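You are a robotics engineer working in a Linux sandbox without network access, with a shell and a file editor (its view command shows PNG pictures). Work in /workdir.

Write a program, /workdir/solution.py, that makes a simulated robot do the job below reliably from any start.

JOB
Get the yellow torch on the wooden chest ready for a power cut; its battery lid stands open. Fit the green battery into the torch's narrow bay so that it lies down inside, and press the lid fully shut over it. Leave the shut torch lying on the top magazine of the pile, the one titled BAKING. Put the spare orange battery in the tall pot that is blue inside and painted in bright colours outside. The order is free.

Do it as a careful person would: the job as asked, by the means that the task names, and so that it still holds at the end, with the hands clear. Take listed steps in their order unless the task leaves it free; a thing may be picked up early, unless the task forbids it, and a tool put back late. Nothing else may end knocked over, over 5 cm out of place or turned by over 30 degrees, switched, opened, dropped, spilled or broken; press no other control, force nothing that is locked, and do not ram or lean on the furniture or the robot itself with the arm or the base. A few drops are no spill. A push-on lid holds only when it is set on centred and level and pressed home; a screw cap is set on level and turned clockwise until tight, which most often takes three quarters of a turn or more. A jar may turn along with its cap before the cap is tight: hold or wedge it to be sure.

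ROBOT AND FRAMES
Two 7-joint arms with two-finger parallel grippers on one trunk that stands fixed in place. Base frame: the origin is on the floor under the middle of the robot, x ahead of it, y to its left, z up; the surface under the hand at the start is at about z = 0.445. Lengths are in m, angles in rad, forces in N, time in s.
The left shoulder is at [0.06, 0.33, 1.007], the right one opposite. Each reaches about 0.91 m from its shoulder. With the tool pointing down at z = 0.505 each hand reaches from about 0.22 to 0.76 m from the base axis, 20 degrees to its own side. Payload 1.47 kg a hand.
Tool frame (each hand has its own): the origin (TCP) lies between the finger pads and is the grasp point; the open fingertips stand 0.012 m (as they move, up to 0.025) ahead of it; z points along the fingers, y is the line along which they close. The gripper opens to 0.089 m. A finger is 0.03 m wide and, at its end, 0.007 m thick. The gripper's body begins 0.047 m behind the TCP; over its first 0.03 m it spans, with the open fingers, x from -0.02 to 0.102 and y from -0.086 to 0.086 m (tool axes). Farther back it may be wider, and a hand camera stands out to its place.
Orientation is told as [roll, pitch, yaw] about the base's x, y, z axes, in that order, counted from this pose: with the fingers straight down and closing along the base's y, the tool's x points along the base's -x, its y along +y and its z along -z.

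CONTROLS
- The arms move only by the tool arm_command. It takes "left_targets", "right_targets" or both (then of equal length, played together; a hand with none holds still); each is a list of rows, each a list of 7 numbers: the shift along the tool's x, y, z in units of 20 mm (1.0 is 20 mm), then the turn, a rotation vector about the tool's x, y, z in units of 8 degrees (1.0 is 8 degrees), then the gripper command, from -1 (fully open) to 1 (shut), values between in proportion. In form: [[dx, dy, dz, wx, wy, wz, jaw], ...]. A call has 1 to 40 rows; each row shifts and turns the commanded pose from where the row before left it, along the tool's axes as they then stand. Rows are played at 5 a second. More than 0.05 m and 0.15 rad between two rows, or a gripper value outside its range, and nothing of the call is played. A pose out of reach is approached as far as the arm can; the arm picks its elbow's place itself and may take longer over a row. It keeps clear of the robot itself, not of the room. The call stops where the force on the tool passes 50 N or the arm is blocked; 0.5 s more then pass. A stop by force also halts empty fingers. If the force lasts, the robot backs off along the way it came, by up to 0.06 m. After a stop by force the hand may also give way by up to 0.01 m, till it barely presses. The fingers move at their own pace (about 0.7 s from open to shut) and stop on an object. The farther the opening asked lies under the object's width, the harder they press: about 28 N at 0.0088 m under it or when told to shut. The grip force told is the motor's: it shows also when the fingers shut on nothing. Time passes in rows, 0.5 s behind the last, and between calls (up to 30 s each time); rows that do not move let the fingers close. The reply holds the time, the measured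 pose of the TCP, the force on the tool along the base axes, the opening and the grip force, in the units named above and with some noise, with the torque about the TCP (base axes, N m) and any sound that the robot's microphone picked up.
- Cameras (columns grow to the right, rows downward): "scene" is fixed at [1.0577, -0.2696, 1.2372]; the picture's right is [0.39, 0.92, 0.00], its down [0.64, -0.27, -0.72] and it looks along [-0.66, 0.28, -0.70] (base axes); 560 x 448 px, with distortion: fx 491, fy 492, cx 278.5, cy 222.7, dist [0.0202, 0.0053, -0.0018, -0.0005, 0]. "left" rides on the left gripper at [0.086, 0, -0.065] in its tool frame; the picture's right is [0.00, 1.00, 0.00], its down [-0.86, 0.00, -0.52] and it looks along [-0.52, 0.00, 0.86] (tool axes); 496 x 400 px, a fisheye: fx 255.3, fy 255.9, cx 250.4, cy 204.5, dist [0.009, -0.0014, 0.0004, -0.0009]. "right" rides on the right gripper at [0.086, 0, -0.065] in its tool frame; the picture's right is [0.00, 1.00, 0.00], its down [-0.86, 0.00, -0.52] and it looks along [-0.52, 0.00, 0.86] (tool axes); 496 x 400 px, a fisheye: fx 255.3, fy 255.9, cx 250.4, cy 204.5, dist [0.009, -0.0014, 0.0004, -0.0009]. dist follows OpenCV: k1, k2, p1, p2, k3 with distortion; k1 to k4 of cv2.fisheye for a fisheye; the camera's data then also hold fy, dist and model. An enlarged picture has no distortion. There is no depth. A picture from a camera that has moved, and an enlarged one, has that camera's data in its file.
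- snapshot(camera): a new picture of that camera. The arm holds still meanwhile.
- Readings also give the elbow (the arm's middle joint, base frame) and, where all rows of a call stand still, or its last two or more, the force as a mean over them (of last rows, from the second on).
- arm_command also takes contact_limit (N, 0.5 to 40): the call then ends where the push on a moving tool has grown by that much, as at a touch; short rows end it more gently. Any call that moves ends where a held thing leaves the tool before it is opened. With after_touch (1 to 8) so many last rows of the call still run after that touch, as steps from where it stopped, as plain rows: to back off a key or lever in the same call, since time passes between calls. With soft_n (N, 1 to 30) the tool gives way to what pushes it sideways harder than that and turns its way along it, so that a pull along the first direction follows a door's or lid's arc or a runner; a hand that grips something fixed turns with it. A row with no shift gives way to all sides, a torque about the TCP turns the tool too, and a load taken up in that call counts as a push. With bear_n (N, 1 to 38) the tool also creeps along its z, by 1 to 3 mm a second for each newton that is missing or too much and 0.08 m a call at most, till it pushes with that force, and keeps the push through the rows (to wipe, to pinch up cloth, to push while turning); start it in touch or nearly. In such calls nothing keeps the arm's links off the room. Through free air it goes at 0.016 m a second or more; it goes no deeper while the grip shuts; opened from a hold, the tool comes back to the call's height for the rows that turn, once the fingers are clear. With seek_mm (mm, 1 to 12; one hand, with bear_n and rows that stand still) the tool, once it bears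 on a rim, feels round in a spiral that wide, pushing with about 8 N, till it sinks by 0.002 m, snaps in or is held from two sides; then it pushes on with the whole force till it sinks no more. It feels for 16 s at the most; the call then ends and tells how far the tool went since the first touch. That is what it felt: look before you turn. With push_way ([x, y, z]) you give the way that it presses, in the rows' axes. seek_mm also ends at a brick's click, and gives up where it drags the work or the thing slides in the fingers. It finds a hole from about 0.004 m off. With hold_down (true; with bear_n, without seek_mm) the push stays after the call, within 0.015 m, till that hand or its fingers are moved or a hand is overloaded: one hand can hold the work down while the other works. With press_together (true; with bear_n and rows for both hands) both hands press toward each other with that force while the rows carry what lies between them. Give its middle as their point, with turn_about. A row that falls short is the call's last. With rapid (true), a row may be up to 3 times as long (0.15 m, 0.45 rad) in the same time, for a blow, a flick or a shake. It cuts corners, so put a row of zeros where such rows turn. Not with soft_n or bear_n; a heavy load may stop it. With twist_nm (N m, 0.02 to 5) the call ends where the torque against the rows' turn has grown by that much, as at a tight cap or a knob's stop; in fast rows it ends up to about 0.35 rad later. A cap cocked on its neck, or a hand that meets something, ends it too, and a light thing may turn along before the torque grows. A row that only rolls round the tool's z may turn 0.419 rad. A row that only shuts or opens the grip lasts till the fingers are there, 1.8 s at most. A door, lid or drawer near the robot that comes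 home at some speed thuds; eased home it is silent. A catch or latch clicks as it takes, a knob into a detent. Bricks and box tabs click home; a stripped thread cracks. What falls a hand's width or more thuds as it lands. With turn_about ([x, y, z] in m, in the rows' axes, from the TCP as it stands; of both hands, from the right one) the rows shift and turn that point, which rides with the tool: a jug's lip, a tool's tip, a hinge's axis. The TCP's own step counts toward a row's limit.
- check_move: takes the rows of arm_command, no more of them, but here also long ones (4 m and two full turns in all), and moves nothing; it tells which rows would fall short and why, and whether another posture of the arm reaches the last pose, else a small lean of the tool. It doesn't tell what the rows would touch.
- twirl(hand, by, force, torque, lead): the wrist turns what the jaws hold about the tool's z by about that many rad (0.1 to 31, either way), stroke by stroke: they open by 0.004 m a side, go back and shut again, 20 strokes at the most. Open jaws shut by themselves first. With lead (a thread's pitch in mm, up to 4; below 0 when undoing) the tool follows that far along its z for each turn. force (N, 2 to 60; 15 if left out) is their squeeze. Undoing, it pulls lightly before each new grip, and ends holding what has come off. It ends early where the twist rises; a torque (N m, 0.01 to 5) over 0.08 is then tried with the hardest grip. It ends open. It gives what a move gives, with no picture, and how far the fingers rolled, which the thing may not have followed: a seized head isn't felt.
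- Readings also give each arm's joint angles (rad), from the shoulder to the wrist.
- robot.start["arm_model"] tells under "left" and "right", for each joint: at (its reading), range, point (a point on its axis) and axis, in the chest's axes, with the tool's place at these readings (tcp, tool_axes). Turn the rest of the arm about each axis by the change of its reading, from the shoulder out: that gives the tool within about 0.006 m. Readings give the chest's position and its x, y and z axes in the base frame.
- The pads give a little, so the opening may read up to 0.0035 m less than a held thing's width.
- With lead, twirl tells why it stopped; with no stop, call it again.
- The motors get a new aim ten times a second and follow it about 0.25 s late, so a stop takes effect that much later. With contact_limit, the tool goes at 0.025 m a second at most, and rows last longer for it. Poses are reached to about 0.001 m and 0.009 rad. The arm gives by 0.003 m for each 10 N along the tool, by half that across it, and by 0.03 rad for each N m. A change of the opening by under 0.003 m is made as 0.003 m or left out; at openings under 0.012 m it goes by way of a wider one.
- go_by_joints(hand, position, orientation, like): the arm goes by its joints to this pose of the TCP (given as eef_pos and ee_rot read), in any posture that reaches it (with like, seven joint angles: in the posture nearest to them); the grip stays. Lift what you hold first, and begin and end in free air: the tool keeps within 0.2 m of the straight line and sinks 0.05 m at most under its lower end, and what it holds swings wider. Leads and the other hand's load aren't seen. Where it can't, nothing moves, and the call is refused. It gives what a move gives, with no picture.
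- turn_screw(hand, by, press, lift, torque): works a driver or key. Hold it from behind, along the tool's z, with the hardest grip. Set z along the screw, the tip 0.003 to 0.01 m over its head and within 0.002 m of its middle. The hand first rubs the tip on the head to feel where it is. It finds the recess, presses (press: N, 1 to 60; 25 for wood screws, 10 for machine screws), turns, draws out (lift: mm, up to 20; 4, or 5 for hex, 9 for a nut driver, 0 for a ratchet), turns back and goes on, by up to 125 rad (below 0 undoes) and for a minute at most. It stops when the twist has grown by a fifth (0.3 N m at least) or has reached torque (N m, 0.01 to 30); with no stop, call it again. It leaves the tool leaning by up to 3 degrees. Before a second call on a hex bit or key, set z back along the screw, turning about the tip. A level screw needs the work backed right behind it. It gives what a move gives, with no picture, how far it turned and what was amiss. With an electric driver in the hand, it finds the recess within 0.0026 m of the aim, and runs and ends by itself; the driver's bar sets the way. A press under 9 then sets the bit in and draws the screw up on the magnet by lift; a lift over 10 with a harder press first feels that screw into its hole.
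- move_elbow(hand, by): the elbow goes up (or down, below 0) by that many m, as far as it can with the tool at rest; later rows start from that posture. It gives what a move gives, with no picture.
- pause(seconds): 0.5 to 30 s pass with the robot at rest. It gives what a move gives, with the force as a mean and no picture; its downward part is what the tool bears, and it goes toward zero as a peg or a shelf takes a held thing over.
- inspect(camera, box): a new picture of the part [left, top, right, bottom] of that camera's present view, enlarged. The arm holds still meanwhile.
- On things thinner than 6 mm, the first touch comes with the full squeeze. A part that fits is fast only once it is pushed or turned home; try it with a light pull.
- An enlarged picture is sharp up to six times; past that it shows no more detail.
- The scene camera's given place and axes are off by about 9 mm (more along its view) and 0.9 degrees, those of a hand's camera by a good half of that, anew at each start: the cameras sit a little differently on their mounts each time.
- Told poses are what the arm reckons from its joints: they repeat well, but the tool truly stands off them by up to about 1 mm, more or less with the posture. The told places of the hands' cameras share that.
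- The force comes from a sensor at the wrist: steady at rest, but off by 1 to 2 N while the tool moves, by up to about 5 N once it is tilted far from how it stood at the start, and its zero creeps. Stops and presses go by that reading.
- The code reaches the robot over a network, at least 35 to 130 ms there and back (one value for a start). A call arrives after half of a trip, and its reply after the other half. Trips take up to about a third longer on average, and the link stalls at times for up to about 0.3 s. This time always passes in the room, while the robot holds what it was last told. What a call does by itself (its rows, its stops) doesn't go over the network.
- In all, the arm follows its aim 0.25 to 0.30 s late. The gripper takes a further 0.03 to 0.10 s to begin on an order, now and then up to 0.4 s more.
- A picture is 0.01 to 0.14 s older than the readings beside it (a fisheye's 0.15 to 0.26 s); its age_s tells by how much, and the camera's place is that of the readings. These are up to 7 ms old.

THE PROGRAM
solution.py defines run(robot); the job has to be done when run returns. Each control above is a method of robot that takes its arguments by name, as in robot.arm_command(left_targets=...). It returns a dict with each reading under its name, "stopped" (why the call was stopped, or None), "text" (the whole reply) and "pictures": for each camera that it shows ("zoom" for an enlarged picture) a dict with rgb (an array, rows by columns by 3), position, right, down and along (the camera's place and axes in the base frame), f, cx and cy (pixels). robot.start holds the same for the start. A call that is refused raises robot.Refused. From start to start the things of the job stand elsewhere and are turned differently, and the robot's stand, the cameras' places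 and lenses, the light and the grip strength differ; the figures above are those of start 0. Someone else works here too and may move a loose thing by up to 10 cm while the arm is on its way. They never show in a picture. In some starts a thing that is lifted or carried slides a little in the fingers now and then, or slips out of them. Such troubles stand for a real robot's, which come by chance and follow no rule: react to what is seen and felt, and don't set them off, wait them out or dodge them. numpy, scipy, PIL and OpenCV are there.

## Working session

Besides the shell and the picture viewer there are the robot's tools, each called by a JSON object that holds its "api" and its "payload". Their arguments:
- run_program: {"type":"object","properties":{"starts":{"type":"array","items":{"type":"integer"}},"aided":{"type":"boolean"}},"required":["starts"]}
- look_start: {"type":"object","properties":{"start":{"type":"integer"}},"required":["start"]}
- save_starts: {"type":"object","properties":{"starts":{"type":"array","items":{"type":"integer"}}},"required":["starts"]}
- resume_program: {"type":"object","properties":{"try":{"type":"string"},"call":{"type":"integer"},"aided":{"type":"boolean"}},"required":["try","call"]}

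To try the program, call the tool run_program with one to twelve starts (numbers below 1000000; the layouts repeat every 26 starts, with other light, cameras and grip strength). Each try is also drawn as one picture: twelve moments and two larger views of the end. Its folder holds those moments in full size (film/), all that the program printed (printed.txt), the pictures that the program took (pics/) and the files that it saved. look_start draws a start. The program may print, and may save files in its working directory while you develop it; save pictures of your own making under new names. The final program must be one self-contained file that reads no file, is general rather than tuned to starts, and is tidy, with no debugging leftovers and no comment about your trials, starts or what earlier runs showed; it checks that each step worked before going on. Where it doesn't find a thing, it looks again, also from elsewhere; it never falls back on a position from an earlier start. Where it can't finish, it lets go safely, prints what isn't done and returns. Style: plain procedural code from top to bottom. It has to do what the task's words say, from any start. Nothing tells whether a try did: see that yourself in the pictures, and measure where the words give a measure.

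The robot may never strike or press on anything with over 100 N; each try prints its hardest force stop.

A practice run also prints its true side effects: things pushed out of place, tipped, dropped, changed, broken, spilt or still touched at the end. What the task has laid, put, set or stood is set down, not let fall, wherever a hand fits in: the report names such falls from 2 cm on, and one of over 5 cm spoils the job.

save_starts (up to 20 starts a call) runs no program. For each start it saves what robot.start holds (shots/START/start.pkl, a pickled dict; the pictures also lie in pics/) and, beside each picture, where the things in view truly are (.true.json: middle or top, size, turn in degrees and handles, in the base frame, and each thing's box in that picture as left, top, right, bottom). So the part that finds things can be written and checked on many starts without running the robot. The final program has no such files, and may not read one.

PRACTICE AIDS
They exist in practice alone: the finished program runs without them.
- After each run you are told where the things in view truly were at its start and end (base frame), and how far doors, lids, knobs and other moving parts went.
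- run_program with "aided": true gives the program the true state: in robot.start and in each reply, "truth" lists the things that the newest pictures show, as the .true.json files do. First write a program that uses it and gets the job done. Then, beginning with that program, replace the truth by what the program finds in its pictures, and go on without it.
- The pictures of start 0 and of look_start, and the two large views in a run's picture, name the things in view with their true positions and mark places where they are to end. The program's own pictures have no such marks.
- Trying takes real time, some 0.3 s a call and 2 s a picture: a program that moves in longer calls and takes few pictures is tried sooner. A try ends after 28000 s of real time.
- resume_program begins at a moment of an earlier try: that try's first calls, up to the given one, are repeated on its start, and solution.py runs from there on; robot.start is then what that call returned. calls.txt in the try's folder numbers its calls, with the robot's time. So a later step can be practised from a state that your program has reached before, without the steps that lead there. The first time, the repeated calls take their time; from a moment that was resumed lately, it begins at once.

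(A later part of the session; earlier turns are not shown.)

{"api": "run_program", "payload": {"starts": [19,20,21,22,23,24,25]}}

```text
start 19: the program ran to its end; ended at 428 s after 273 calls; force stops 0; side effects: none; picture: runs/040_start19/film.png
truly, at the start (base frame, m): rechargeable battery middle [0.727, 0.048, 0.461], turned -50.0 degrees; battery bay of the torch top [0.575, 0.042, 0.45], turned 163.0 degrees; battery lid of the torch middle [0.561, -0.005, 0.532], turned to 100.0 degrees (shut 0.0, open 100.0); torch middle [0.58, 0.061, 0.473], turned 163.0 degrees; magazine middle [0.455, 0.294, 0.479], turned 91.0 degrees; rechargeable battery middle [0.534, -0.204, 0.461], turned -142.0 degrees; painted pot middle [0.375, 0.052, 0.52], turned 59.0 degrees; magazine middle [0.455, 0.289, 0.471], turned 98.0 degrees; torch switch middle [0.592, 0.098, 0.51], turned to -0.0 degrees (shut 0.0, open 50.0); magazine middle [0.455, 0.287, 0.464], turned 90.0 degrees; magazine middle [0.455, 0.294, 0.456], turned 96.0 degrees; magazine middle [0.455, 0.29, 0.449], turned 94.0 degrees; chest lid middle [0.54, 0.24, 0.428], turned to -0.0 degrees (shut 0.0, open 98.0)
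truly, at the end (base frame, m): rechargeable battery middle [0.462, 0.273, 0.503], turned -179.0 degrees; battery bay of the torch top [0.459, 0.273, 0.487], turned -179.0 degrees; battery lid of the torch middle [0.459, 0.275, 0.528], turned to -0.0 degrees (shut 0.0, open 100.0); torch middle [0.459, 0.293, 0.51], turned -179.0 degrees; magazine middle [0.455, 0.294, 0.479], turned 91.0 degrees; painted pot middle [0.375, 0.052, 0.52], turned 59.0 degrees; tv remote mute key middle [0.422, 0.55, 0.466], slid to -0.0 (shut 0.0, open 0.002); torch switch middle [0.458, 0.332, 0.548], turned to -0.0 degrees (shut 0.0, open 50.0); tv remote channel up key middle [0.388, 0.55, 0.466], slid to -0.0 (shut 0.0, open 0.002); tv remote middle [0.44, 0.55, 0.455], turned 90.0 degrees; tv remote power key middle [0.352, 0.55, 0.466], slid to -0.0 (shut 0.0, open 0.002); magazine middle [0.455, 0.289, 0.471], turned 98.0 degrees; magazine middle [0.455, 0.287, 0.464], turned 90.0 degrees; magazine middle [0.455, 0.294, 0.456], turned 96.0 degrees; magazine middle [0.455, 0.29, 0.449], turned 94.0 degrees; chest lid middle [0.54, 0.24, 0.428], turned to -0.0 degrees (shut 0.0, open 98.0)
truly, parts that move: battery lid of the torch turns from 0 (shut) to 100 (open) degrees: 100 at the start, -0 to 100 on the way, -0 at the end; torch switch turns from 0 (shut) to 50 (open) degrees: -0 at the start, -0 to -0 on the way, -0 at the end; chest lid turns from 0 (shut) to 98 (open) degrees: -0 at the start, -0 to -0 on the way, -0 at the end; tv remote mute key slides from 0 (shut) to 2 (open) mm: -0 at the start, -0 to -0 on the way, -0 at the end; tv remote channel up key slides from 0 (shut) to 2 (open) mm: -0 at the start, -0 to -0 on the way, -0 at the end; disc player remote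 eject key slides from 0 (shut) to 2 (open) mm: -0 at the start, -0 to -0 on the way, -0 at the end; tv remote power key slides from 0 (shut) to 2 (open) mm: -0 at the start, -0 to -0 on the way, -0 at the end; disc player remote stop key slides from 0 (shut) to 2 (open) mm: -0 at the start, -0 to -0 on the way, -0 at the end
pot_orange: the orange is not where it was
fit_green: the green needs another grip where it lies
fit_green: the green lay where the fingers could not take it
The job is done.

start 20: the program ran to its end; ended at 249 s after 170 calls; force stops 0; side effects: none; picture: runs/040_start20/film.png
truly, at the start (base frame, m): rechargeable battery middle [0.696, -0.15, 0.461], turned 129.0 degrees; battery bay of the torch top [0.478, -0.027, 0.45], turned -88.0 degrees; battery lid of the torch middle [0.527, -0.025, 0.532], turned to 100.0 degrees (shut 0.0, open 100.0); torch middle [0.458, -0.027, 0.473], turned -88.0 degrees; magazine middle [0.535, 0.298, 0.479], turned 91.0 degrees; rechargeable battery middle [0.582, -0.264, 0.461], turned 123.0 degrees; painted pot middle [0.504, -0.162, 0.52], turned -91.0 degrees; torch switch middle [0.419, -0.029, 0.51], turned to -0.0 degrees (shut 0.0, open 50.0); magazine middle [0.535, 0.293, 0.471], turned 98.0 degrees; magazine middle [0.535, 0.291, 0.464], turned 90.0 degrees; magazine middle [0.535, 0.298, 0.456], turned 96.0 degrees; magazine middle [0.535, 0.294, 0.449], turned 94.0 degrees; chest lid middle [0.59, 0.19, 0.428], turned to -0.0 degrees (shut 0.0, open 98.0)
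truly, at the end (base frame, m): rechargeable battery middle [0.531, 0.317, 0.503], turned 3.0 degrees; battery bay of the torch top [0.534, 0.317, 0.487], turned 3.0 degrees; battery lid of the torch middle [0.534, 0.316, 0.528], turned to -0.0 degrees (shut 0.0, open 100.0); torch middle [0.535, 0.297, 0.51], turned 3.0 degrees; magazine middle [0.535, 0.298, 0.479], turned 91.0 degrees; painted pot middle [0.504, -0.162, 0.52], turned -91.0 degrees; tv remote channel up key middle [0.468, 0.554, 0.466], slid to -0.0 (shut 0.0, open 0.002); tv remote power key middle [0.432, 0.554, 0.466], slid to -0.0 (shut 0.0, open 0.002); tv remote mute key middle [0.502, 0.554, 0.466], slid to -0.0 (shut 0.0, open 0.002); tv remote middle [0.52, 0.554, 0.455], turned 90.0 degrees; disc player remote play key middle [0.452, 0.644, 0.466], slid to -0.0 (shut 0.0, open 0.002); disc player remote stop key middle [0.488, 0.644, 0.466], slid to -0.0 (shut 0.0, open 0.002); disc player remote eject key middle [0.522, 0.644, 0.466], slid to -0.0 (shut 0.0, open 0.002); disc player remote middle [0.54, 0.644, 0.455], turned 90.0 degrees; torch switch middle [0.537, 0.259, 0.548], turned to -0.0 degrees (shut 0.0, open 50.0); magazine middle [0.535, 0.293, 0.471], turned 98.0 degrees
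truly, parts that move: battery lid of the torch turns from 0 (shut) to 100 (open) degrees: 100 at the start, -0 to 100 on the way, -0 at the end; torch switch turns from 0 (shut) to 50 (open) degrees: -0 at the start, -0 to -0 on the way, -0 at the end; chest lid turns from 0 (shut) to 98 (open) degrees: -0 at the start, -0 to -0 on the way, -0 at the end; tv remote channel up key slides from 0 (shut) to 2 (open) mm: -0 at the start, -0 to -0 on the way, -0 at the end; tv remote power key slides from 0 (shut) to 2 (open) mm: -0 at the start, -0 to -0 on the way, -0 at the end; tv remote mute key slides from 0 (shut) to 2 (open) mm: -0 at the start, -0 to -0 on the way, -0 at the end; disc player remote play key slides from 0 (shut) to 2 (open) mm: -0 at the start, -0 to -0 on the way, -0 at the end; disc player remote stop key slides from 0 (shut) to 2 (open) mm: -0 at the start, -0 to -0 on the way, -0 at the end
The job is done.

start 21: the program ran to its end; ended at 537 s after 389 calls; force stops 0; side effects: none; picture: runs/040_start21/film.png
truly, at the start (base frame, m): rechargeable battery middle [0.573, -0.084, 0.461], turned 108.0 degrees; battery bay of the torch top [0.503, 0.045, 0.45], turned -9.0 degrees; battery lid of the torch middle [0.511, 0.093, 0.532], turned to 100.0 degrees (shut 0.0, open 100.0); torch middle [0.5, 0.025, 0.473], turned -9.0 degrees; magazine middle [0.53, 0.294, 0.479], turned 91.0 degrees; rechargeable battery middle [0.71, 0.007, 0.461], turned 134.0 degrees; painted pot middle [0.537, -0.218, 0.52], turned -5.0 degrees; magazine middle [0.53, 0.289, 0.471], turned 98.0 degrees; magazine middle [0.53, 0.287, 0.464], turned 90.0 degrees; magazine middle [0.53, 0.294, 0.456], turned 96.0 degrees; magazine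 middle [0.53, 0.29, 0.449], turned 94.0 degrees; chest lid middle [0.54, 0.24, 0.428], turned to -0.0 degrees (shut 0.0, open 98.0); torch switch middle [0.494, -0.013, 0.51], turned to -0.0 degrees (shut 0.0, open 50.0)
truly, at the end (base frame, m): rechargeable battery middle [0.53, 0.315, 0.503], turned 3.0 degrees; battery bay of the torch top [0.527, 0.315, 0.487], turned 3.0 degrees; battery lid of the torch middle [0.527, 0.313, 0.528], turned to -0.0 degrees (shut 0.0, open 100.0); torch middle [0.528, 0.295, 0.51], turned 3.0 degrees; magazine middle [0.53, 0.294, 0.479], turned 91.0 degrees; painted pot middle [0.537, -0.218, 0.52], turned -4.0 degrees; tv remote channel up key middle [0.463, 0.55, 0.466], slid to -0.0 (shut 0.0, open 0.002); tv remote power key middle [0.427, 0.55, 0.466], slid to -0.0 (shut 0.0, open 0.002); tv remote mute key middle [0.497, 0.55, 0.466], slid to -0.0 (shut 0.0, open 0.002); tv remote middle [0.515, 0.55, 0.455], turned 90.0 degrees; disc player remote play key middle [0.447, 0.64, 0.466], slid to -0.0 (shut 0.0, open 0.002); disc player remote stop key middle [0.483, 0.64, 0.466], slid to -0.0 (shut 0.0, open 0.002); disc player remote eject key middle [0.517, 0.64, 0.466], slid to -0.0 (shut 0.0, open 0.002); disc player remote middle [0.535, 0.64, 0.455], turned 90.0 degrees; torch switch middle [0.53, 0.256, 0.548], turned to -0.0 degrees (shut 0.0, open 50.0); magazine middle [0.53, 0.289, 0.471], turned 98.0 degrees
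truly, parts that move: battery lid of the torch turns from 0 (shut) to 100 (open) degrees: 100 at the start, -0 to 100 on the way, -0 at the end; chest lid turns from 0 (shut) to 98 (open) degrees: -0 at the start, -0 to -0 on the way, -0 at the end; torch switch turns from 0 (shut) to 50 (open) degrees: -0 at the start, -0 to -0 on the way, -0 at the end; tv remote channel up key slides from 0 (shut) to 2 (open) mm: -0 at the start, -0 to -0 on the way, -0 at the end; tv remote power key slides from 0 (shut) to 2 (open) mm: -0 at the start, -0 to -0 on the way, -0 at the end; tv remote mute key slides from 0 (shut) to 2 (open) mm: -0 at the start, -0 to -0 on the way, -0 at the end; disc player remote play key slides from 0 (shut) to 2 (open) mm: -0 at the start, -0 to -0 on the way, -0 at the end; disc player remote stop key slides from 0 (shut) to 2 (open) mm: -0 at the start, -0 to -0 on the way, -0 at the end
pot_orange: the fingers did not close on the orange
pot_orange: the orange lay where the fingers could not take it
fit_green: the green slipped out of the fingers
fit_green: the green slipped out of the fingers
fit_green: the green slipped out of the fingers
The job is done.

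start 22: the program ran to its end; ended at 263 s after 178 calls; force stops 0; side effects: none; picture: runs/040_start22/film.png
truly, at the start (base frame, m): rechargeable battery middle [0.54, -0.26, 0.461], turned -160.0 degrees; battery bay of the torch top [0.626, -0.068, 0.45], turned -153.0 degrees; battery lid of the torch middle [0.648, -0.112, 0.532], turned to 100.0 degrees (shut 0.0, open 100.0); torch middle [0.617, -0.05, 0.473], turned -153.0 degrees; magazine middle [0.535, 0.168, 0.479], turned 91.0 degrees; rechargeable battery middle [0.474, -0.153, 0.461], turned 77.0 degrees; painted pot middle [0.417, -0.252, 0.52], turned 175.0 degrees; torch switch middle [0.599, -0.015, 0.51], turned to -0.0 degrees (shut 0.0, open 50.0); magazine middle [0.535, 0.163, 0.471], turned 98.0 degrees; magazine middle [0.535, 0.161, 0.464], turned 90.0 degrees; magazine middle [0.535, 0.168, 0.456], turned 96.0 degrees; magazine middle [0.535, 0.164, 0.449], turned 94.0 degrees
truly, at the end (base frame, m): rechargeable battery middle [0.539, 0.147, 0.503], turned -177.0 degrees; battery bay of the torch top [0.536, 0.147, 0.487], turned -177.0 degrees; battery lid of the torch middle [0.536, 0.149, 0.528], turned to -0.0 degrees (shut 0.0, open 100.0); torch middle [0.535, 0.167, 0.51], turned -177.0 degrees; magazine middle [0.535, 0.168, 0.479], turned 91.0 degrees; rechargeable battery middle [0.419, -0.249, 0.465], turned 61.0 degrees; painted pot middle [0.417, -0.252, 0.52], turned 175.0 degrees; disc player remote play key middle [0.452, 0.514, 0.466], slid to -0.0 (shut 0.0, open 0.002); disc player remote stop key middle [0.488, 0.514, 0.466], slid to -0.0 (shut 0.0, open 0.002); disc player remote eject key middle [0.522, 0.514, 0.466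], slid to -0.0 (shut 0.0, open 0.002); tv remote channel up key middle [0.468, 0.424, 0.466], slid to -0.0 (shut 0.0, open 0.002); tv remote power key middle [0.432, 0.424, 0.466], slid to -0.0 (shut 0.0, open 0.002); disc player remote middle [0.54, 0.514, 0.455], turned 90.0 degrees; tv remote mute key middle [0.502, 0.424, 0.466], slid to -0.0 (shut 0.0, open 0.002); tv remote middle [0.52, 0.424, 0.455], turned 90.0 degrees; torch switch middle [0.533, 0.206, 0.548], turned to -0.0 degrees (shut 0.0, open 50.0)
truly, parts that move: battery lid of the torch turns from 0 (shut) to 100 (open) degrees: 100 at the start, -0 to 100 on the way, -0 at the end; torch switch turns from 0 (shut) to 50 (open) degrees: -0 at the start, -0 to -0 on the way, -0 at the end; chest lid turns from 0 (shut) to 98 (open) degrees: -0 at the start, -0 to -0 on the way, -0 at the end; tv remote mute key slides from 0 (shut) to 2 (open) mm: -0 at the start, -0 to -0 on the way, -0 at the end; tv remote channel up key slides from 0 (shut) to 2 (open) mm: -0 at the start, -0 to -0 on the way, -0 at the end; tv remote power key slides from 0 (shut) to 2 (open) mm: -0 at the start, -0 to -0 on the way, -0 at the end; disc player remote play key slides from 0 (shut) to 2 (open) mm: -0 at the start, -0 to -0 on the way, -0 at the end; disc player remote stop key slides from 0 (shut) to 2 (open) mm: -0 at the start, -0 to -0 on the way, -0 at the end
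pot_orange: the orange is not where it was
The job is done.

start 23: the program ran to its end; ended at 221 s after 149 calls; force stops 0; side effects: none; picture: runs/040_start23/film.png
truly, at the start (base frame, m): rechargeable battery middle [0.655, -0.21, 0.461], turned -11.0 degrees; battery bay of the torch top [0.506, -0.05, 0.45], turned 91.0 degrees; battery lid of the torch middle [0.457, -0.05, 0.532], turned to 100.0 degrees (shut 0.0, open 100.0); torch middle [0.526, -0.05, 0.473], turned 91.0 degrees; magazine middle [0.587, 0.244, 0.479], turned 91.0 degrees; rechargeable battery middle [0.646, -0.099, 0.461], turned 44.0 degrees; painted pot middle [0.54, -0.266, 0.52], turned 15.0 degrees; magazine middle [0.587, 0.239, 0.471], turned 98.0 degrees; magazine middle [0.587, 0.237, 0.464], turned 90.0 degrees; magazine middle [0.587, 0.244, 0.456], turned 96.0 degrees; magazine middle [0.587, 0.24, 0.449], turned 94.0 degrees; chest lid middle [0.59, 0.19, 0.428], turned to -0.0 degrees (shut 0.0, open 98.0); torch switch middle [0.565, -0.049, 0.51], turned to -0.0 degrees (shut 0.0, open 50.0); tv remote mute key middle [0.554, 0.5, 0.466], slid to -0.0 (shut 0.0, open 0.002)
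truly, at the end (base frame, m): rechargeable battery middle [0.588, 0.262, 0.503], turned 4.0 degrees; battery bay of the torch top [0.586, 0.262, 0.487], turned 3.0 degrees; battery lid of the torch middle [0.587, 0.261, 0.528], turned to -0.0 degrees (shut 0.0, open 100.0); torch middle [0.588, 0.242, 0.51], turned 3.0 degrees; magazine middle [0.587, 0.244, 0.479], turned 91.0 degrees; painted pot middle [0.541, -0.265, 0.52], turned 14.0 degrees; tv remote power key middle [0.484, 0.5, 0.466], slid to -0.0 (shut 0.0, open 0.002); tv remote channel up key middle [0.52, 0.5, 0.466], slid to -0.0 (shut 0.0, open 0.002); disc player remote play key middle [0.504, 0.59, 0.466], slid to -0.0 (shut 0.0, open 0.002); tv remote mute key middle [0.554, 0.5, 0.466], slid to -0.0 (shut 0.0, open 0.002); disc player remote stop key middle [0.54, 0.59, 0.466], slid to -0.0 (shut 0.0, open 0.002); disc player remote eject key middle [0.574, 0.59, 0.466], slid to -0.0 (shut 0.0, open 0.002); tv remote middle [0.572, 0.5, 0.455], turned 90.0 degrees; disc player remote middle [0.592, 0.59, 0.455], turned 90.0 degrees; torch switch middle [0.59, 0.204, 0.548], turned to -0.0 degrees (shut 0.0, open 50.0); magazine middle [0.587, 0.239, 0.471], turned 98.0 degrees
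truly, parts that move: battery lid of the torch turns from 0 (shut) to 100 (open) degrees: 100 at the start, -0 to 100 on the way, -0 at the end; chest lid turns from 0 (shut) to 98 (open) degrees: -0 at the start, -0 to -0 on the way, -0 at the end; torch switch turns from 0 (shut) to 50 (open) degrees: -0 at the start, -0 to -0 on the way, -0 at the end; tv remote mute key slides from 0 (shut) to 2 (open) mm: -0 at the start, -0 to -0 on the way, -0 at the end; tv remote power key slides from 0 (shut) to 2 (open) mm: -0 at the start, -0 to -0 on the way, -0 at the end; tv remote channel up key slides from 0 (shut) to 2 (open) mm: -0 at the start, -0 to -0 on the way, -0 at the end; disc player remote play key slides from 0 (shut) to 2 (open) mm: -0 at the start, -0 to -0 on the way, -0 at the end; disc player remote stop key slides from 0 (shut) to 2 (open) mm: -0 at the start, -0 to -0 on the way, -0 at the end
The job is done.

start 24: the program ran to its end; ended at 598 s after 327 calls; force stops 0; side effects: none; picture: runs/040_start24/film.png
truly, at the start (base frame, m): rechargeable battery middle [0.661, -0.067, 0.461], turned 5.0 degrees; battery bay of the torch top [0.437, -0.067, 0.45], turned -164.0 degrees; battery lid of the torch middle [0.451, -0.113, 0.532], turned to 100.0 degrees (shut 0.0, open 100.0); torch middle [0.432, -0.047, 0.473], turned -164.0 degrees; magazine middle [0.533, 0.244, 0.479], turned 91.0 degrees; rechargeable battery middle [0.574, -0.196, 0.461], turned 24.0 degrees; painted pot middle [0.569, -0.083, 0.52], turned 2.0 degrees; magazine middle [0.533, 0.239, 0.471], turned 98.0 degrees; magazine middle [0.533, 0.237, 0.464], turned 90.0 degrees; magazine middle [0.533, 0.244, 0.456], turned 96.0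 degrees; magazine middle [0.533, 0.24, 0.449], turned 94.0 degrees; torch switch middle [0.421, -0.01, 0.51], turned to -0.0 degrees (shut 0.0, open 50.0)
truly, at the end (base frame, m): rechargeable battery middle [0.661, -0.067, 0.461], turned 5.0 degrees; battery bay of the torch top [0.39, -0.053, 0.45], turned -153.0 degrees; battery lid of the torch middle [0.412, -0.097, 0.532], turned to 100.0 degrees (shut 0.0, open 100.0); torch middle [0.38, -0.036, 0.473], turned -153.0 degrees; magazine middle [0.533, 0.244, 0.479], turned 91.0 degrees; painted pot middle [0.569, -0.083, 0.52], turned 2.0 degrees; tv remote channel up key middle [0.466, 0.5, 0.466], slid to -0.0 (shut 0.0, open 0.002); tv remote power key middle [0.43, 0.5, 0.466], slid to -0.0 (shut 0.0, open 0.002); tv remote mute key middle [0.5, 0.5, 0.466], slid to -0.0 (shut 0.0, open 0.002); tv remote middle [0.518, 0.5, 0.455], turned 90.0 degrees; disc player remote middle [0.538, 0.59, 0.455], turned 90.0 degrees; magazine middle [0.533, 0.239, 0.471], turned 98.0 degrees; magazine middle [0.533, 0.237, 0.464], turned 90.0 degrees; magazine middle [0.533, 0.244, 0.456], turned 96.0 degrees; magazine middle [0.533, 0.24, 0.449], turned 94.0 degrees; chest lid middle [0.49, 0.19, 0.428], turned to -0.0 degrees (shut 0.0, open 98.0)
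truly, parts that move: battery lid of the torch turns from 0 (shut) to 100 (open) degrees: 100 at the start, 100 to 100 on the way, 100 at the end; torch switch turns from 0 (shut) to 50 (open) degrees: -0 at the start, -0 to -0 on the way, -0 at the end; chest lid turns from 0 (shut) to 98 (open) degrees: -0 at the start, -0 to -0 on the way, -0 at the end; tv remote mute key slides from 0 (shut) to 2 (open) mm: -0 at the start, -0 to -0 on the way, -0 at the end; tv remote channel up key slides from 0 (shut) to 2 (open) mm: -0 at the start, -0 to -0 on the way, -0 at the end; tv remote power key slides from 0 (shut) to 2 (open) mm: -0 at the start, -0 to -0 on the way, -0 at the end; disc player remote play key slides from 0 (shut) to 2 (open) mm: -0 at the start, -0 to -0 on the way, -0 at the end; disc player remote stop key slides from 0 (shut) to 2 (open) mm: -0 at the start, -0 to -0 on the way, -0 at the end
fit_green: the torch is not where it was
fit_green: the green lay where the fingers could not take it
fit_green: the green lay where the fingers could not take it
fit_green: the green lay where the fingers could not take it
fit_green: the green lay where the fingers could not take it
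fit_green: the green lay where the fingers could not take it
fit_green: the green lay where the fingers could not take it
fit_green: the green lay where the fingers could not take it
fit_green: the green lay where the fingers could not take it
fit_green: the green lay where the fingers could not take it
fit_green: the green lay where the fingers could not take it
fit_green: the green lay where the fingers could not take it
Not done: the green battery in the bay; the lid shut; the torch on the top magazine

start 25: the program ran to its end; ended at 456 s after 323 calls; force stops 0; side effects: none; picture: runs/040_start25/film.png
truly, at the start (base frame, m): rechargeable battery middle [0.648, 0.034, 0.461], turned -141.0 degrees; battery bay of the torch top [0.452, 0.117, 0.45], turned -11.0 degrees; battery lid of the torch middle [0.462, 0.165, 0.532], turned to 100.0 degrees (shut 0.0, open 100.0); torch middle [0.449, 0.097, 0.473], turned -11.0 degrees; magazine middle [0.485, 0.344, 0.479], turned 91.0 degrees; rechargeable battery middle [0.641, -0.19, 0.461], turned -10.0 degrees; painted pot middle [0.376, -0.194, 0.52], turned -51.0 degrees; torch switch middle [0.441, 0.059, 0.51], turned to -0.0 degrees (shut 0.0, open 50.0); magazine middle [0.485, 0.339, 0.471], turned 98.0 degrees; magazine middle [0.485, 0.337, 0.464], turned 90.0 degrees
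truly, at the end (base frame, m): rechargeable battery middle [0.486, 0.365, 0.503], turned 3.0 degrees; battery bay of the torch top [0.484, 0.365, 0.487], turned 3.0 degrees; battery lid of the torch middle [0.484, 0.363, 0.528], turned to -0.0 degrees (shut 0.0, open 100.0); torch middle [0.485, 0.345, 0.51], turned 3.0 degrees; magazine middle [0.485, 0.344, 0.479], turned 91.0 degrees; painted pot middle [0.376, -0.194, 0.52], turned -51.0 degrees; tv remote mute key middle [0.452, 0.6, 0.466], slid to -0.0 (shut 0.0, open 0.002); tv remote channel up key middle [0.418, 0.6, 0.466], slid to -0.0 (shut 0.0, open 0.002); tv remote middle [0.47, 0.6, 0.455], turned 90.0 degrees; tv remote power key middle [0.382, 0.6, 0.466], slid to -0.0 (shut 0.0, open 0.002); torch switch middle [0.487, 0.306, 0.548], turned to -0.0 degrees (shut 0.0, open 50.0); disc player remote eject key middle [0.472, 0.69, 0.466], slid to -0.0 (shut 0.0, open 0.002); disc player remote stop key middle [0.438, 0.69, 0.466], slid to -0.0 (shut 0.0, open 0.002); disc player remote play key middle [0.402, 0.69, 0.466], slid to -0.0 (shut 0.0, open 0.002); disc player remote middle [0.49, 0.69, 0.455], turned 90.0 degrees; magazine middle [0.485, 0.339, 0.471], turned 98.0 degrees
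truly, parts that move: battery lid of the torch turns from 0 (shut) to 100 (open) degrees: 100 at the start, -0 to 100 on the way, -0 at the end; torch switch turns from 0 (shut) to 50 (open) degrees: -0 at the start, -0 to -0 on the way, -0 at the end; chest lid turns from 0 (shut) to 98 (open) degrees: -0 at the start, -0 to -0 on the way, -0 at the end; tv remote mute key slides from 0 (shut) to 2 (open) mm: -0 at the start, -0 to -0 on the way, -0 at the end; tv remote channel up key slides from 0 (shut) to 2 (open) mm: -0 at the start, -0 to -0 on the way, -0 at the end; tv remote power key slides from 0 (shut) to 2 (open) mm: -0 at the start, -0 to -0 on the way, -0 at the end; disc player remote eject key slides from 0 (shut) to 2 (open) mm: -0 at the start, -0 to -0 on the way, -0 at the end; disc player remote stop key slides from 0 (shut) to 2 (open) mm: -0 at the start, -0 to -0 on the way, -0 at the end
fit_green: the green slipped out of the fingers
fit_green: the green slipped out of the fingers
fit_green: the green slipped out of the fingers
The job is done.
```

```bash
cd /workdir; cmp solution.py final_v3.py && echo same; cat runs/040_start24/printed.txt | sort | uniq -c; awk '{print $4}' runs/040_start24/calls.txt | sort | uniq -c; ls runs/040_start24/pics | wc -l; cat dev/t_plan.py | head -60
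```

```text
same
      1 Not done: the green battery in the bay; the lid shut; the torch on the top magazine
     11 fit_green: the green lay where the fingers could not take it
      1 fit_green: the torch is not where it was
     94 arm_command
     69 check_move
     14 go_by_joints
     12 inspect
     69 pause
     69 snapshot
168
import sys,json,time
exec(''.join(open(f'/workdir/dev/{f}.py').read() for f in ('p0_head','p1_cam','p2_find','p3_room','p4_look','p5_task')))
def f(p): return '[' + ' '.join('%.0f' % (v * 1000) for v in p[:3]) + '|' + ' '.join('%.0f' % np.degrees(v) for v in p[3:]) + ']'
can_follow=lambda *a: True
make_way=lambda *a: None
def layout(s):
    th={}
    for c in ['scene','left','right']:
        for t in json.load(open(f'/workdir/shots/{s}/pics/000_{c}.true.json'))['things']: th[(t['name'],tuple(t.get('centre',t.get('top'))))]=t
    T={}
    b=['green','orange']
    for t in th.values():
        n={'magazine':'pile','painted pot':'pot','torch':'torch'}.get(t['name'])
        if t['name']=='rechargeable battery': n=b.pop()
        if n=='pile' and t['centre'][2]<.478: continue
        if n: T[n]=upright([*t['centre'][:2],REST[n]],np.radians(t['yaw']+90))
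    return T
def reset(T):
    things.clear(); things.update(T); done.clear(); loads.clear()
    for h in SIDE: aim[h]=on_side(h,PARK); jaws[h]=OPEN
def graspable(name,turns):
    for in_hand,grip in G[turns]:
        pts=hand_points(grip_widths(name,in_hand)[1]); st=chained(things[name],grip)
        if any(in_reach(h,st,.005) for h in SIDE) and clearance(shaft(st),pts,[name])>.005: return True
    return False
G={2:grips_on('green',[0,np.pi]),4:grips_on('green',np.arange(4)*np.pi/2)}
def crowded(rng,s,other,gap):
    T=layout(s); T.pop('orange'); reset(T); body=points_in(boxes_of('green'))*[1,1,.5]
    while True:
        p=upright([*(T[other][:2]+rng.uniform(-.2,.2,2)),REST['green']],rng.uniform(0,6.3))
        c=clearance([p],body,['green'])
        if 0.0005<c<gap and clearance([p],body,['green',other])>c and p[0]>.25: things['green']=p; return p
if __name__=='__main__':
  rng=np.random.default_rng(0); print(len(G[2]),len(G[4]))
  for other in ('torch','pot','pile'):
    for gap in (.005,.03):
        t=time.time(); r=[]
        for i in range(39):
            crowded(rng,i%13,other,gap); r.append(graspable('green',4))
        print(other,gap,np.mean(r).round(2),'%.0fs'%(time.time()-t))
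```

View /workdir/runs/040_start24/film.png

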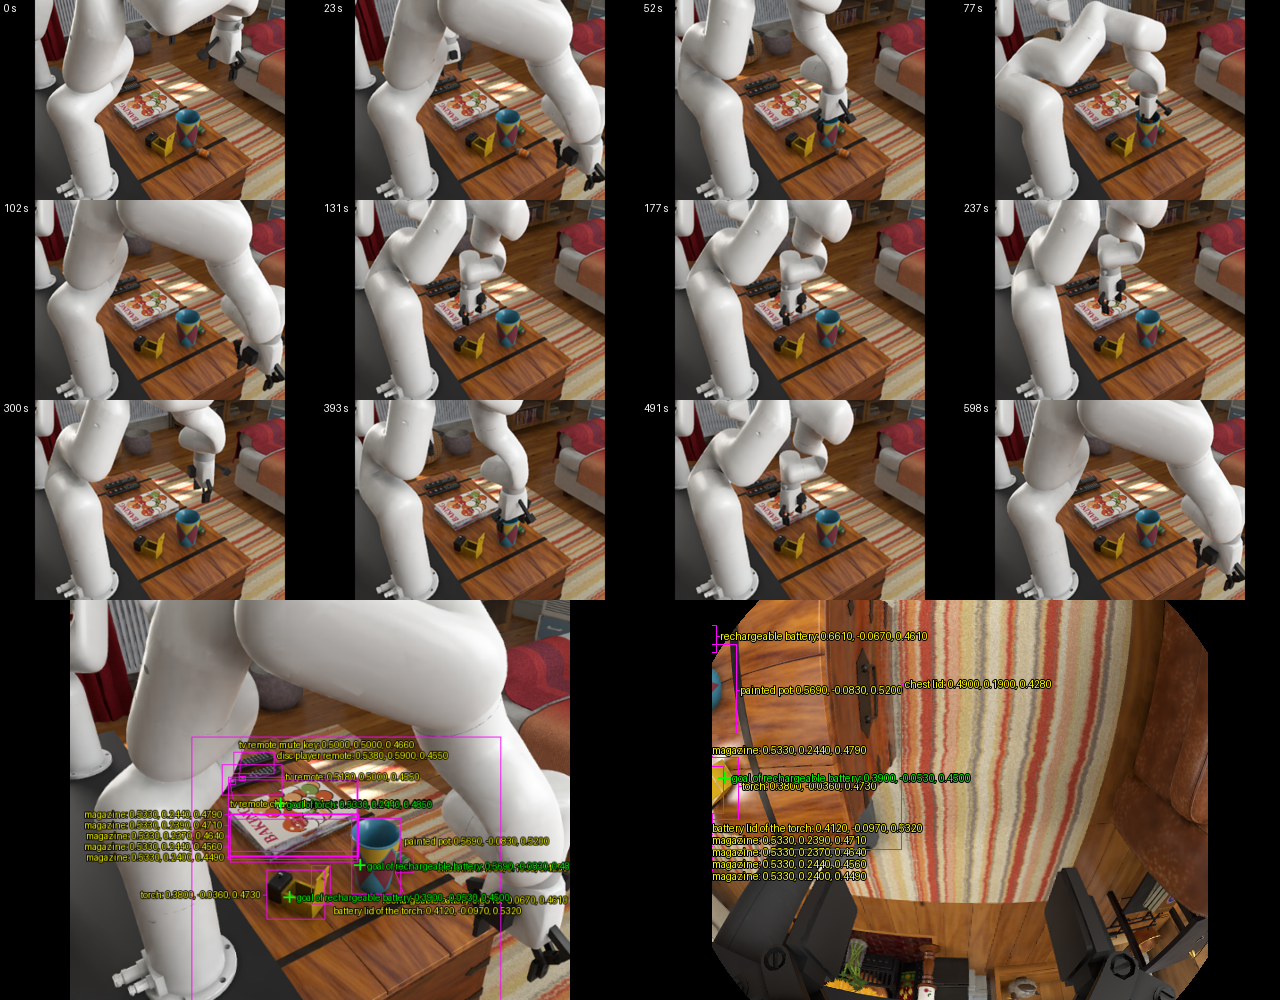

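```bash
cd /workdir && cat dev/p3_room.py && cat dev/t_plan.py
```

```text
# ---------------------------------------------------------------- room for the hand

def fingertip(opening):
    """How far the fingertips stand ahead of the TCP."""
    return np.sqrt(0.055 ** 2 - (opening / 2 - 0.009) ** 2) - 0.030


def finger_boxes(opening):
    """Lowest and highest corners of the fingers and their links, in the hand's frame."""
    half = opening / 2
    parts = ((-fingertip(opening), 0.010, half + 0.010), (0.010, 0.030, half + 0.033),
             (0.030, 0.080, 0.054 + 0.82 * half))
    return [((-0.015, min(side * half, side * outer), low), (0.015, max(side * half, side * outer), high))
            for side in (-1, 1) for low, high, outer in parts]


def boxes_of(name):
    """Lowest and highest corners of a thing's parts in its own frame; the part that is gripped comes first."""
    if name == 'hand':
        return [((-0.028, -0.053, 0.047), (0.028, 0.053, 0.070)), ((-0.040, -0.053, 0.070), (0.040, 0.053, 0.150)),
                ((0.030, -0.020, 0.085), (0.060, 0.020, 0.125)), ((-0.116, -0.022, 0.053), (-0.030, 0.022, 0.100))]
    if name == 'pile':
        return [((-0.157, -0.122, -PILE_HEIGHT), (0.157, 0.122, 0.0))]
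    if name == 'torch':
        lid = [((0.057, -BODY_HALF, RIM), (0.074, BODY_HALF, 0.095)),
               ((0.067, -BODY_HALF, 0.095), (0.086, BODY_HALF, 0.125))]
        return [((-0.021, -BODY_HALF, 0.0), (0.061, BODY_HALF, 0.049)), ((-0.062, -0.031, 0.0), (-0.021, 0.031, 0.056)),
                ((-0.046, -0.007, 0.056), (-0.030, 0.007, 0.074))] + lid * ('lid' not in done)
    return [((-CELL_HALF, -CELL_RADIUS, -CELL_RADIUS), (CELL_HALF, CELL_RADIUS, CELL_RADIUS))]


def points_in(boxes):
    """Points about a centimetre apart that fill the boxes."""
    return np.vstack([lattice(*(np.linspace(a, b, int((b - a) / 0.014) + 2) for a, b in zip(*box))) for box in boxes])


def hand_points(opening):
    """Points that fill the hand, in its own frame."""
    return points_in(finger_boxes(opening) + boxes_of('hand'))


def clearance(poses, points, without=()):
    """How near the points come, at any of the poses, to the robot's trunk or to a thing; 0 if under the chest's top."""
    points = np.vstack([placed(pose, points) for pose in poses])
    nearest = points[:, 0].min() - 0.15 if points[:, 2].min() > TABLE - 0.004 else 0.0
    for name, pose in things.items():
        if name in without:
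            continue
        local = within(pose, points)
        if name == 'pot':
            wall = np.hypot(local[:, 0], local[:, 1]) - POT_RADIUS - POT_TAPER * np.minimum(local[:, 2], 0)
            outside = [np.stack([wall, local[:, 2]], axis=1)]
        else:
            outside = [np.maximum(low - local, local - high) for low, high in np.array(boxes_of(name))]
        for beyond in outside:
            nearest = min(nearest, np.linalg.norm(np.maximum(beyond, 0), axis=1).min())
    return nearest


def bearing(hand, point):
    """How far out a point lies from a hand's shoulder, seen from above, and in which direction."""
    x, y, _ = point[:3] - SHOULDER[hand]
    return np.hypot(x, y), np.arctan2(y, x)


def in_reach(hand, pose, margin):
    """Whether the wrist lies within the arm's length of the shoulder at that pose."""
    x, y, z = within(pose, SHOULDER[hand])
    return np.hypot(np.hypot(x, y) - 0.076, z - 0.247) < 0.646 - margin / 2


def easy_yaw(hand, pose):
    """The yaw at which the wrist, at that place, has most room to turn either way."""
    return bearing(hand, pose)[1] + SIDE[hand] * (np.pi - 0.3)


def wound(hand, pose):
    """The pose with its yaw wound to within the wrist's range."""
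    return np.r_[pose[:3], nearest_turn(pose[3], easy_yaw(hand, pose)), pose[4:]]


def shaft(pose):
    """Poses on the way straight down to a pose."""
    return [at_height(pose, height) for height in np.arange(pose[2], POT_TOP, 0.025)] or [pose]


def workable(hand, pose, points, without, margin):
    """Whether a hand reaches a pose and can come down to it without touching anything."""
    return in_reach(hand, pose, margin) and clearance(shaft(pose), points, without) > margin


# ---------------------------------------------------------------- moving

def measured(hand):
    """The hand's pose as read, with its yaw wound as the wrist stands."""
    pose = np.r_[now[hand + '_eef_pos'], Rotation.from_euler('xyz', now[hand + '_ee_rot']).as_euler('ZXY')]
    twist = SIDE[hand] * now[hand + '_joint angles'][6]
    pose[3] = wound(hand, pose - [0, 0, 0, twist, 0, 0])[3] + twist
    return pose


def push_on(hand):
    """The upward force on the hand."""
    return now[hand + '_ft_force'][2]


def torque_about(hand, point):
    """The torque on the hand about a point."""
    return now[hand + '_ft_torque'] - np.cross(point - measured(hand)[:3], now[hand + '_ft_force'])


def rows_through(hand, poses, step, turn):
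    """Rows that lead from the hand's aim through the poses in straight lines."""
    rows, flip = [], np.array([-1, 1, -1])
    for start, end in zip([aim[hand]] + poses, poses):
        count = int(max(np.linalg.norm(end[:3] - start[:3]) / step, np.linalg.norm(end[3:] - start[3:]) / turn)) + 1
        stops = np.linspace(start, end, count + 1)
        for here, there in zip(stops, stops[1:]):
            spin = Rotation.from_matrix(turn_of(here).T @ turn_of(there)).as_rotvec()
            rows.append([*(flip * within(here, there[:3]) / 0.02).tolist(), *(flip * spin / np.radians(8)).tolist(),
                         float(1 - 2 * jaws[hand] / OPEN)])
    return rows


def can_follow(robot, hand, poses):
    try:
        return 'every row' in robot.check_move(**{hand + '_targets': rows_through(hand, poses, 1.0, 1.5)})['text']
    except robot.Refused:
        return False


def play(robot, hand, poses, step, **options):
    """Send the hand through the poses; False if it was stopped on the way."""
    rows = rows_through(hand, poses, step, 0.13)
    for first in range(0, len(rows), 40):
        now.update(robot.arm_command(**{hand + '_targets': rows[first:first + 40]}, **options))
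        if 'click' in now['text']:
            heard.add('click')
        if now['stopped']:
            aim[hand] = measured(hand)
            return False
    aim[hand] = poses[-1]
    return True


def unwound(hand, pose):
    """The pose with its yaw wound nearest to the hand's present one."""
    return np.r_[pose[:3], nearest_turn(pose[3], aim[hand][3]), pose[4:]]


def check_load(hand):
    """Give up the step if what the hand held is no longer between its fingers."""
    if hand in loads and now[hand + '_opening'] < 0.024:
        name = loads.pop(hand)[0]
        raise RuntimeError(f'the {name} slipped out of the fingers')


def check_arrival(hand):
    """Give up the step if the hand is not where it was sent."""
    miss = apart(aim[hand], measured(hand))
    if miss > 0.002:
        aim[hand] = measured(hand)
    if miss > 0.012:
        raise RuntimeError(f'the {hand} hand fell short')


def follow(robot, hand, poses, step=0.04):
    """Move through free air."""
    arrived = play(robot, hand, poses, step)
    if not arrived:
        reason = now['stopped']
        now.update(robot.pause(seconds=1.0))
    check_load(hand)
    if not arrived:
        raise RuntimeError(f'the {hand} hand was stopped: {reason}')
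    check_arrival(hand)


def move(robot, hand, pose, step=0.04):
    follow(robot, hand, [unwound(hand, pose)], step)


def settle(robot, hand, pose):
    """Move to a pose and take out what the arm lags behind it."""
    move(robot, hand, pose, 0.02)
    for _ in range(2):
        lag = np.r_[pose[:3] - measured(hand)[:3], 0, 0, 0]
        if np.linalg.norm(lag[:2]) > 0.0006:
            play(robot, hand, [aim[hand] + lag], 0.02)


def feel_down(robot, hand, height, force, step=0.004):
    """Lower the hand towards a height; True if it met that force on the way."""
    arrived = play(robot, hand, [at_height(aim[hand], height)], step, contact_limit=force)
    if not arrived and hand in loads:
        now.update(robot.pause(seconds=0.6))
    check_load(hand)
    return not arrived


def set_jaws(robot, hand, opening):
    jaws[hand] = opening
    play(robot, hand, [aim[hand]], 0.01)


def rise(robot, hand, height=HIGH):
    if aim[hand][2] < height:
        move(robot, hand, at_height(aim[hand], height))


def way_over(start, end):
    """Poses that lead up from one pose, over everything and down to another."""
    return [at_height(start, max(start[2], HIGH)), at_height(end, max(end[2], HIGH)), end]


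def travel(robot, hand, pose):
    """Go to a pose by a way that leads over everything."""
    start, end, pose = way_over(aim[hand], wound(hand, pose))
    middle = np.r_[0.48, 0.1 * SIDE[hand], 0.75, (start[3] + end[3]) / 2, 0.0, 0.0]
    for way in ([start, end, pose], [start, middle, end, pose]):
        if can_follow(robot, hand, way):
            return follow(robot, hand, way)
    raise RuntimeError(f'the {hand} hand finds no way')


def on_side(hand, place):
    """A level pose (x, y, z, yaw) of the left hand, mirrored for the right one."""
    return upright(place[:3], place[3]) * [1, SIDE[hand], 1, SIDE[hand], 1, 1]


def park(robot, hand):
    """Take an empty hand aside, and its arm back into an easy posture."""
    pose = on_side(hand, PARK)
    if apart(aim[hand], pose) < 0.02:
        return
    if aim[hand][2] < pose[2]:
        play(robot, hand, [at_height(aim[hand], pose[2])], 0.04)
    try:
        now.update(robot.go_by_joints(hand=hand, position=pose[:3].tolist(), orientation=[0, 0, pose[3]], like=POSTURE))
        aim[hand] = pose
    except robot.Refused:
        aim[hand] = measured(hand)
        travel(robot, hand, pose)
    check_arrival(hand)


def make_way(robot, hand):
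    """Park the other hand."""
    park(robot, 'left' if hand == 'right' else 'right')


def can_work(robot, hand, start, onward):
    """Whether an empty hand can come down to a pose and go on through others, if need be from its parking place."""
    make_way(robot, hand)
    if can_follow(robot, hand, way_over(aim[hand], start) + onward):
        return True
    park(robot, hand)
    return can_follow(robot, hand, way_over(aim[hand], start) + onward)
import sys,json,time
exec(''.join(open(f'/workdir/dev/{f}.py').read() for f in ('p0_head','p1_cam','p2_find','p3_room','p4_look','p5_task')))
def f(p): return '[' + ' '.join('%.0f' % (v * 1000) for v in p[:3]) + '|' + ' '.join('%.0f' % np.degrees(v) for v in p[3:]) + ']'
can_follow=lambda *a: True
make_way=lambda *a: None
def layout(s):
    th={}
    for c in ['scene','left','right']:
        for t in json.load(open(f'/workdir/shots/{s}/pics/000_{c}.true.json'))['things']: th[(t['name'],tuple(t.get('centre',t.get('top'))))]=t
    T={}
    b=['green','orange']
    for t in th.values():
        n={'magazine':'pile','painted pot':'pot','torch':'torch'}.get(t['name'])
        if t['name']=='rechargeable battery': n=b.pop()
        if n=='pile' and t['centre'][2]<.478: continue
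        if n: T[n]=upright([*t['centre'][:2],REST[n]],np.radians(t['yaw']+90))
    return T
def reset(T):
    things.clear(); things.update(T); done.clear(); loads.clear()
    for h in SIDE: aim[h]=on_side(h,PARK); jaws[h]=OPEN
def graspable(name,turns):
    for in_hand,grip in G[turns]:
        pts=hand_points(grip_widths(name,in_hand)[1]); st=chained(things[name],grip)
        if any(in_reach(h,st,.005) for h in SIDE) and clearance(shaft(st),pts,[name])>.005: return True
    return False
G={2:grips_on('green',[0,np.pi]),4:grips_on('green',np.arange(4)*np.pi/2)}
def crowded(rng,s,other,gap):
    T=layout(s); T.pop('orange'); reset(T); body=points_in(boxes_of('green'))*[1,1,.5]
    while True:
        p=upright([*(T[other][:2]+rng.uniform(-.2,.2,2)),REST['green']],rng.uniform(0,6.3))
        c=clearance([p],body,['green'])
        if 0.0005<c<gap and clearance([p],body,['green',other])>c and p[0]>.25: things['green']=p; return p
if __name__=='__main__':
  rng=np.random.default_rng(0); print(len(G[2]),len(G[4]))
  for other in ('torch','pot','pile'):
    for gap in (.005,.03):
        t=time.time(); r=[]
        for i in range(39):
            crowded(rng,i%13,other,gap); r.append(graspable('green',4))
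        print(other,gap,np.mean(r).round(2),'%.0fs'%(time.time()-t))
```

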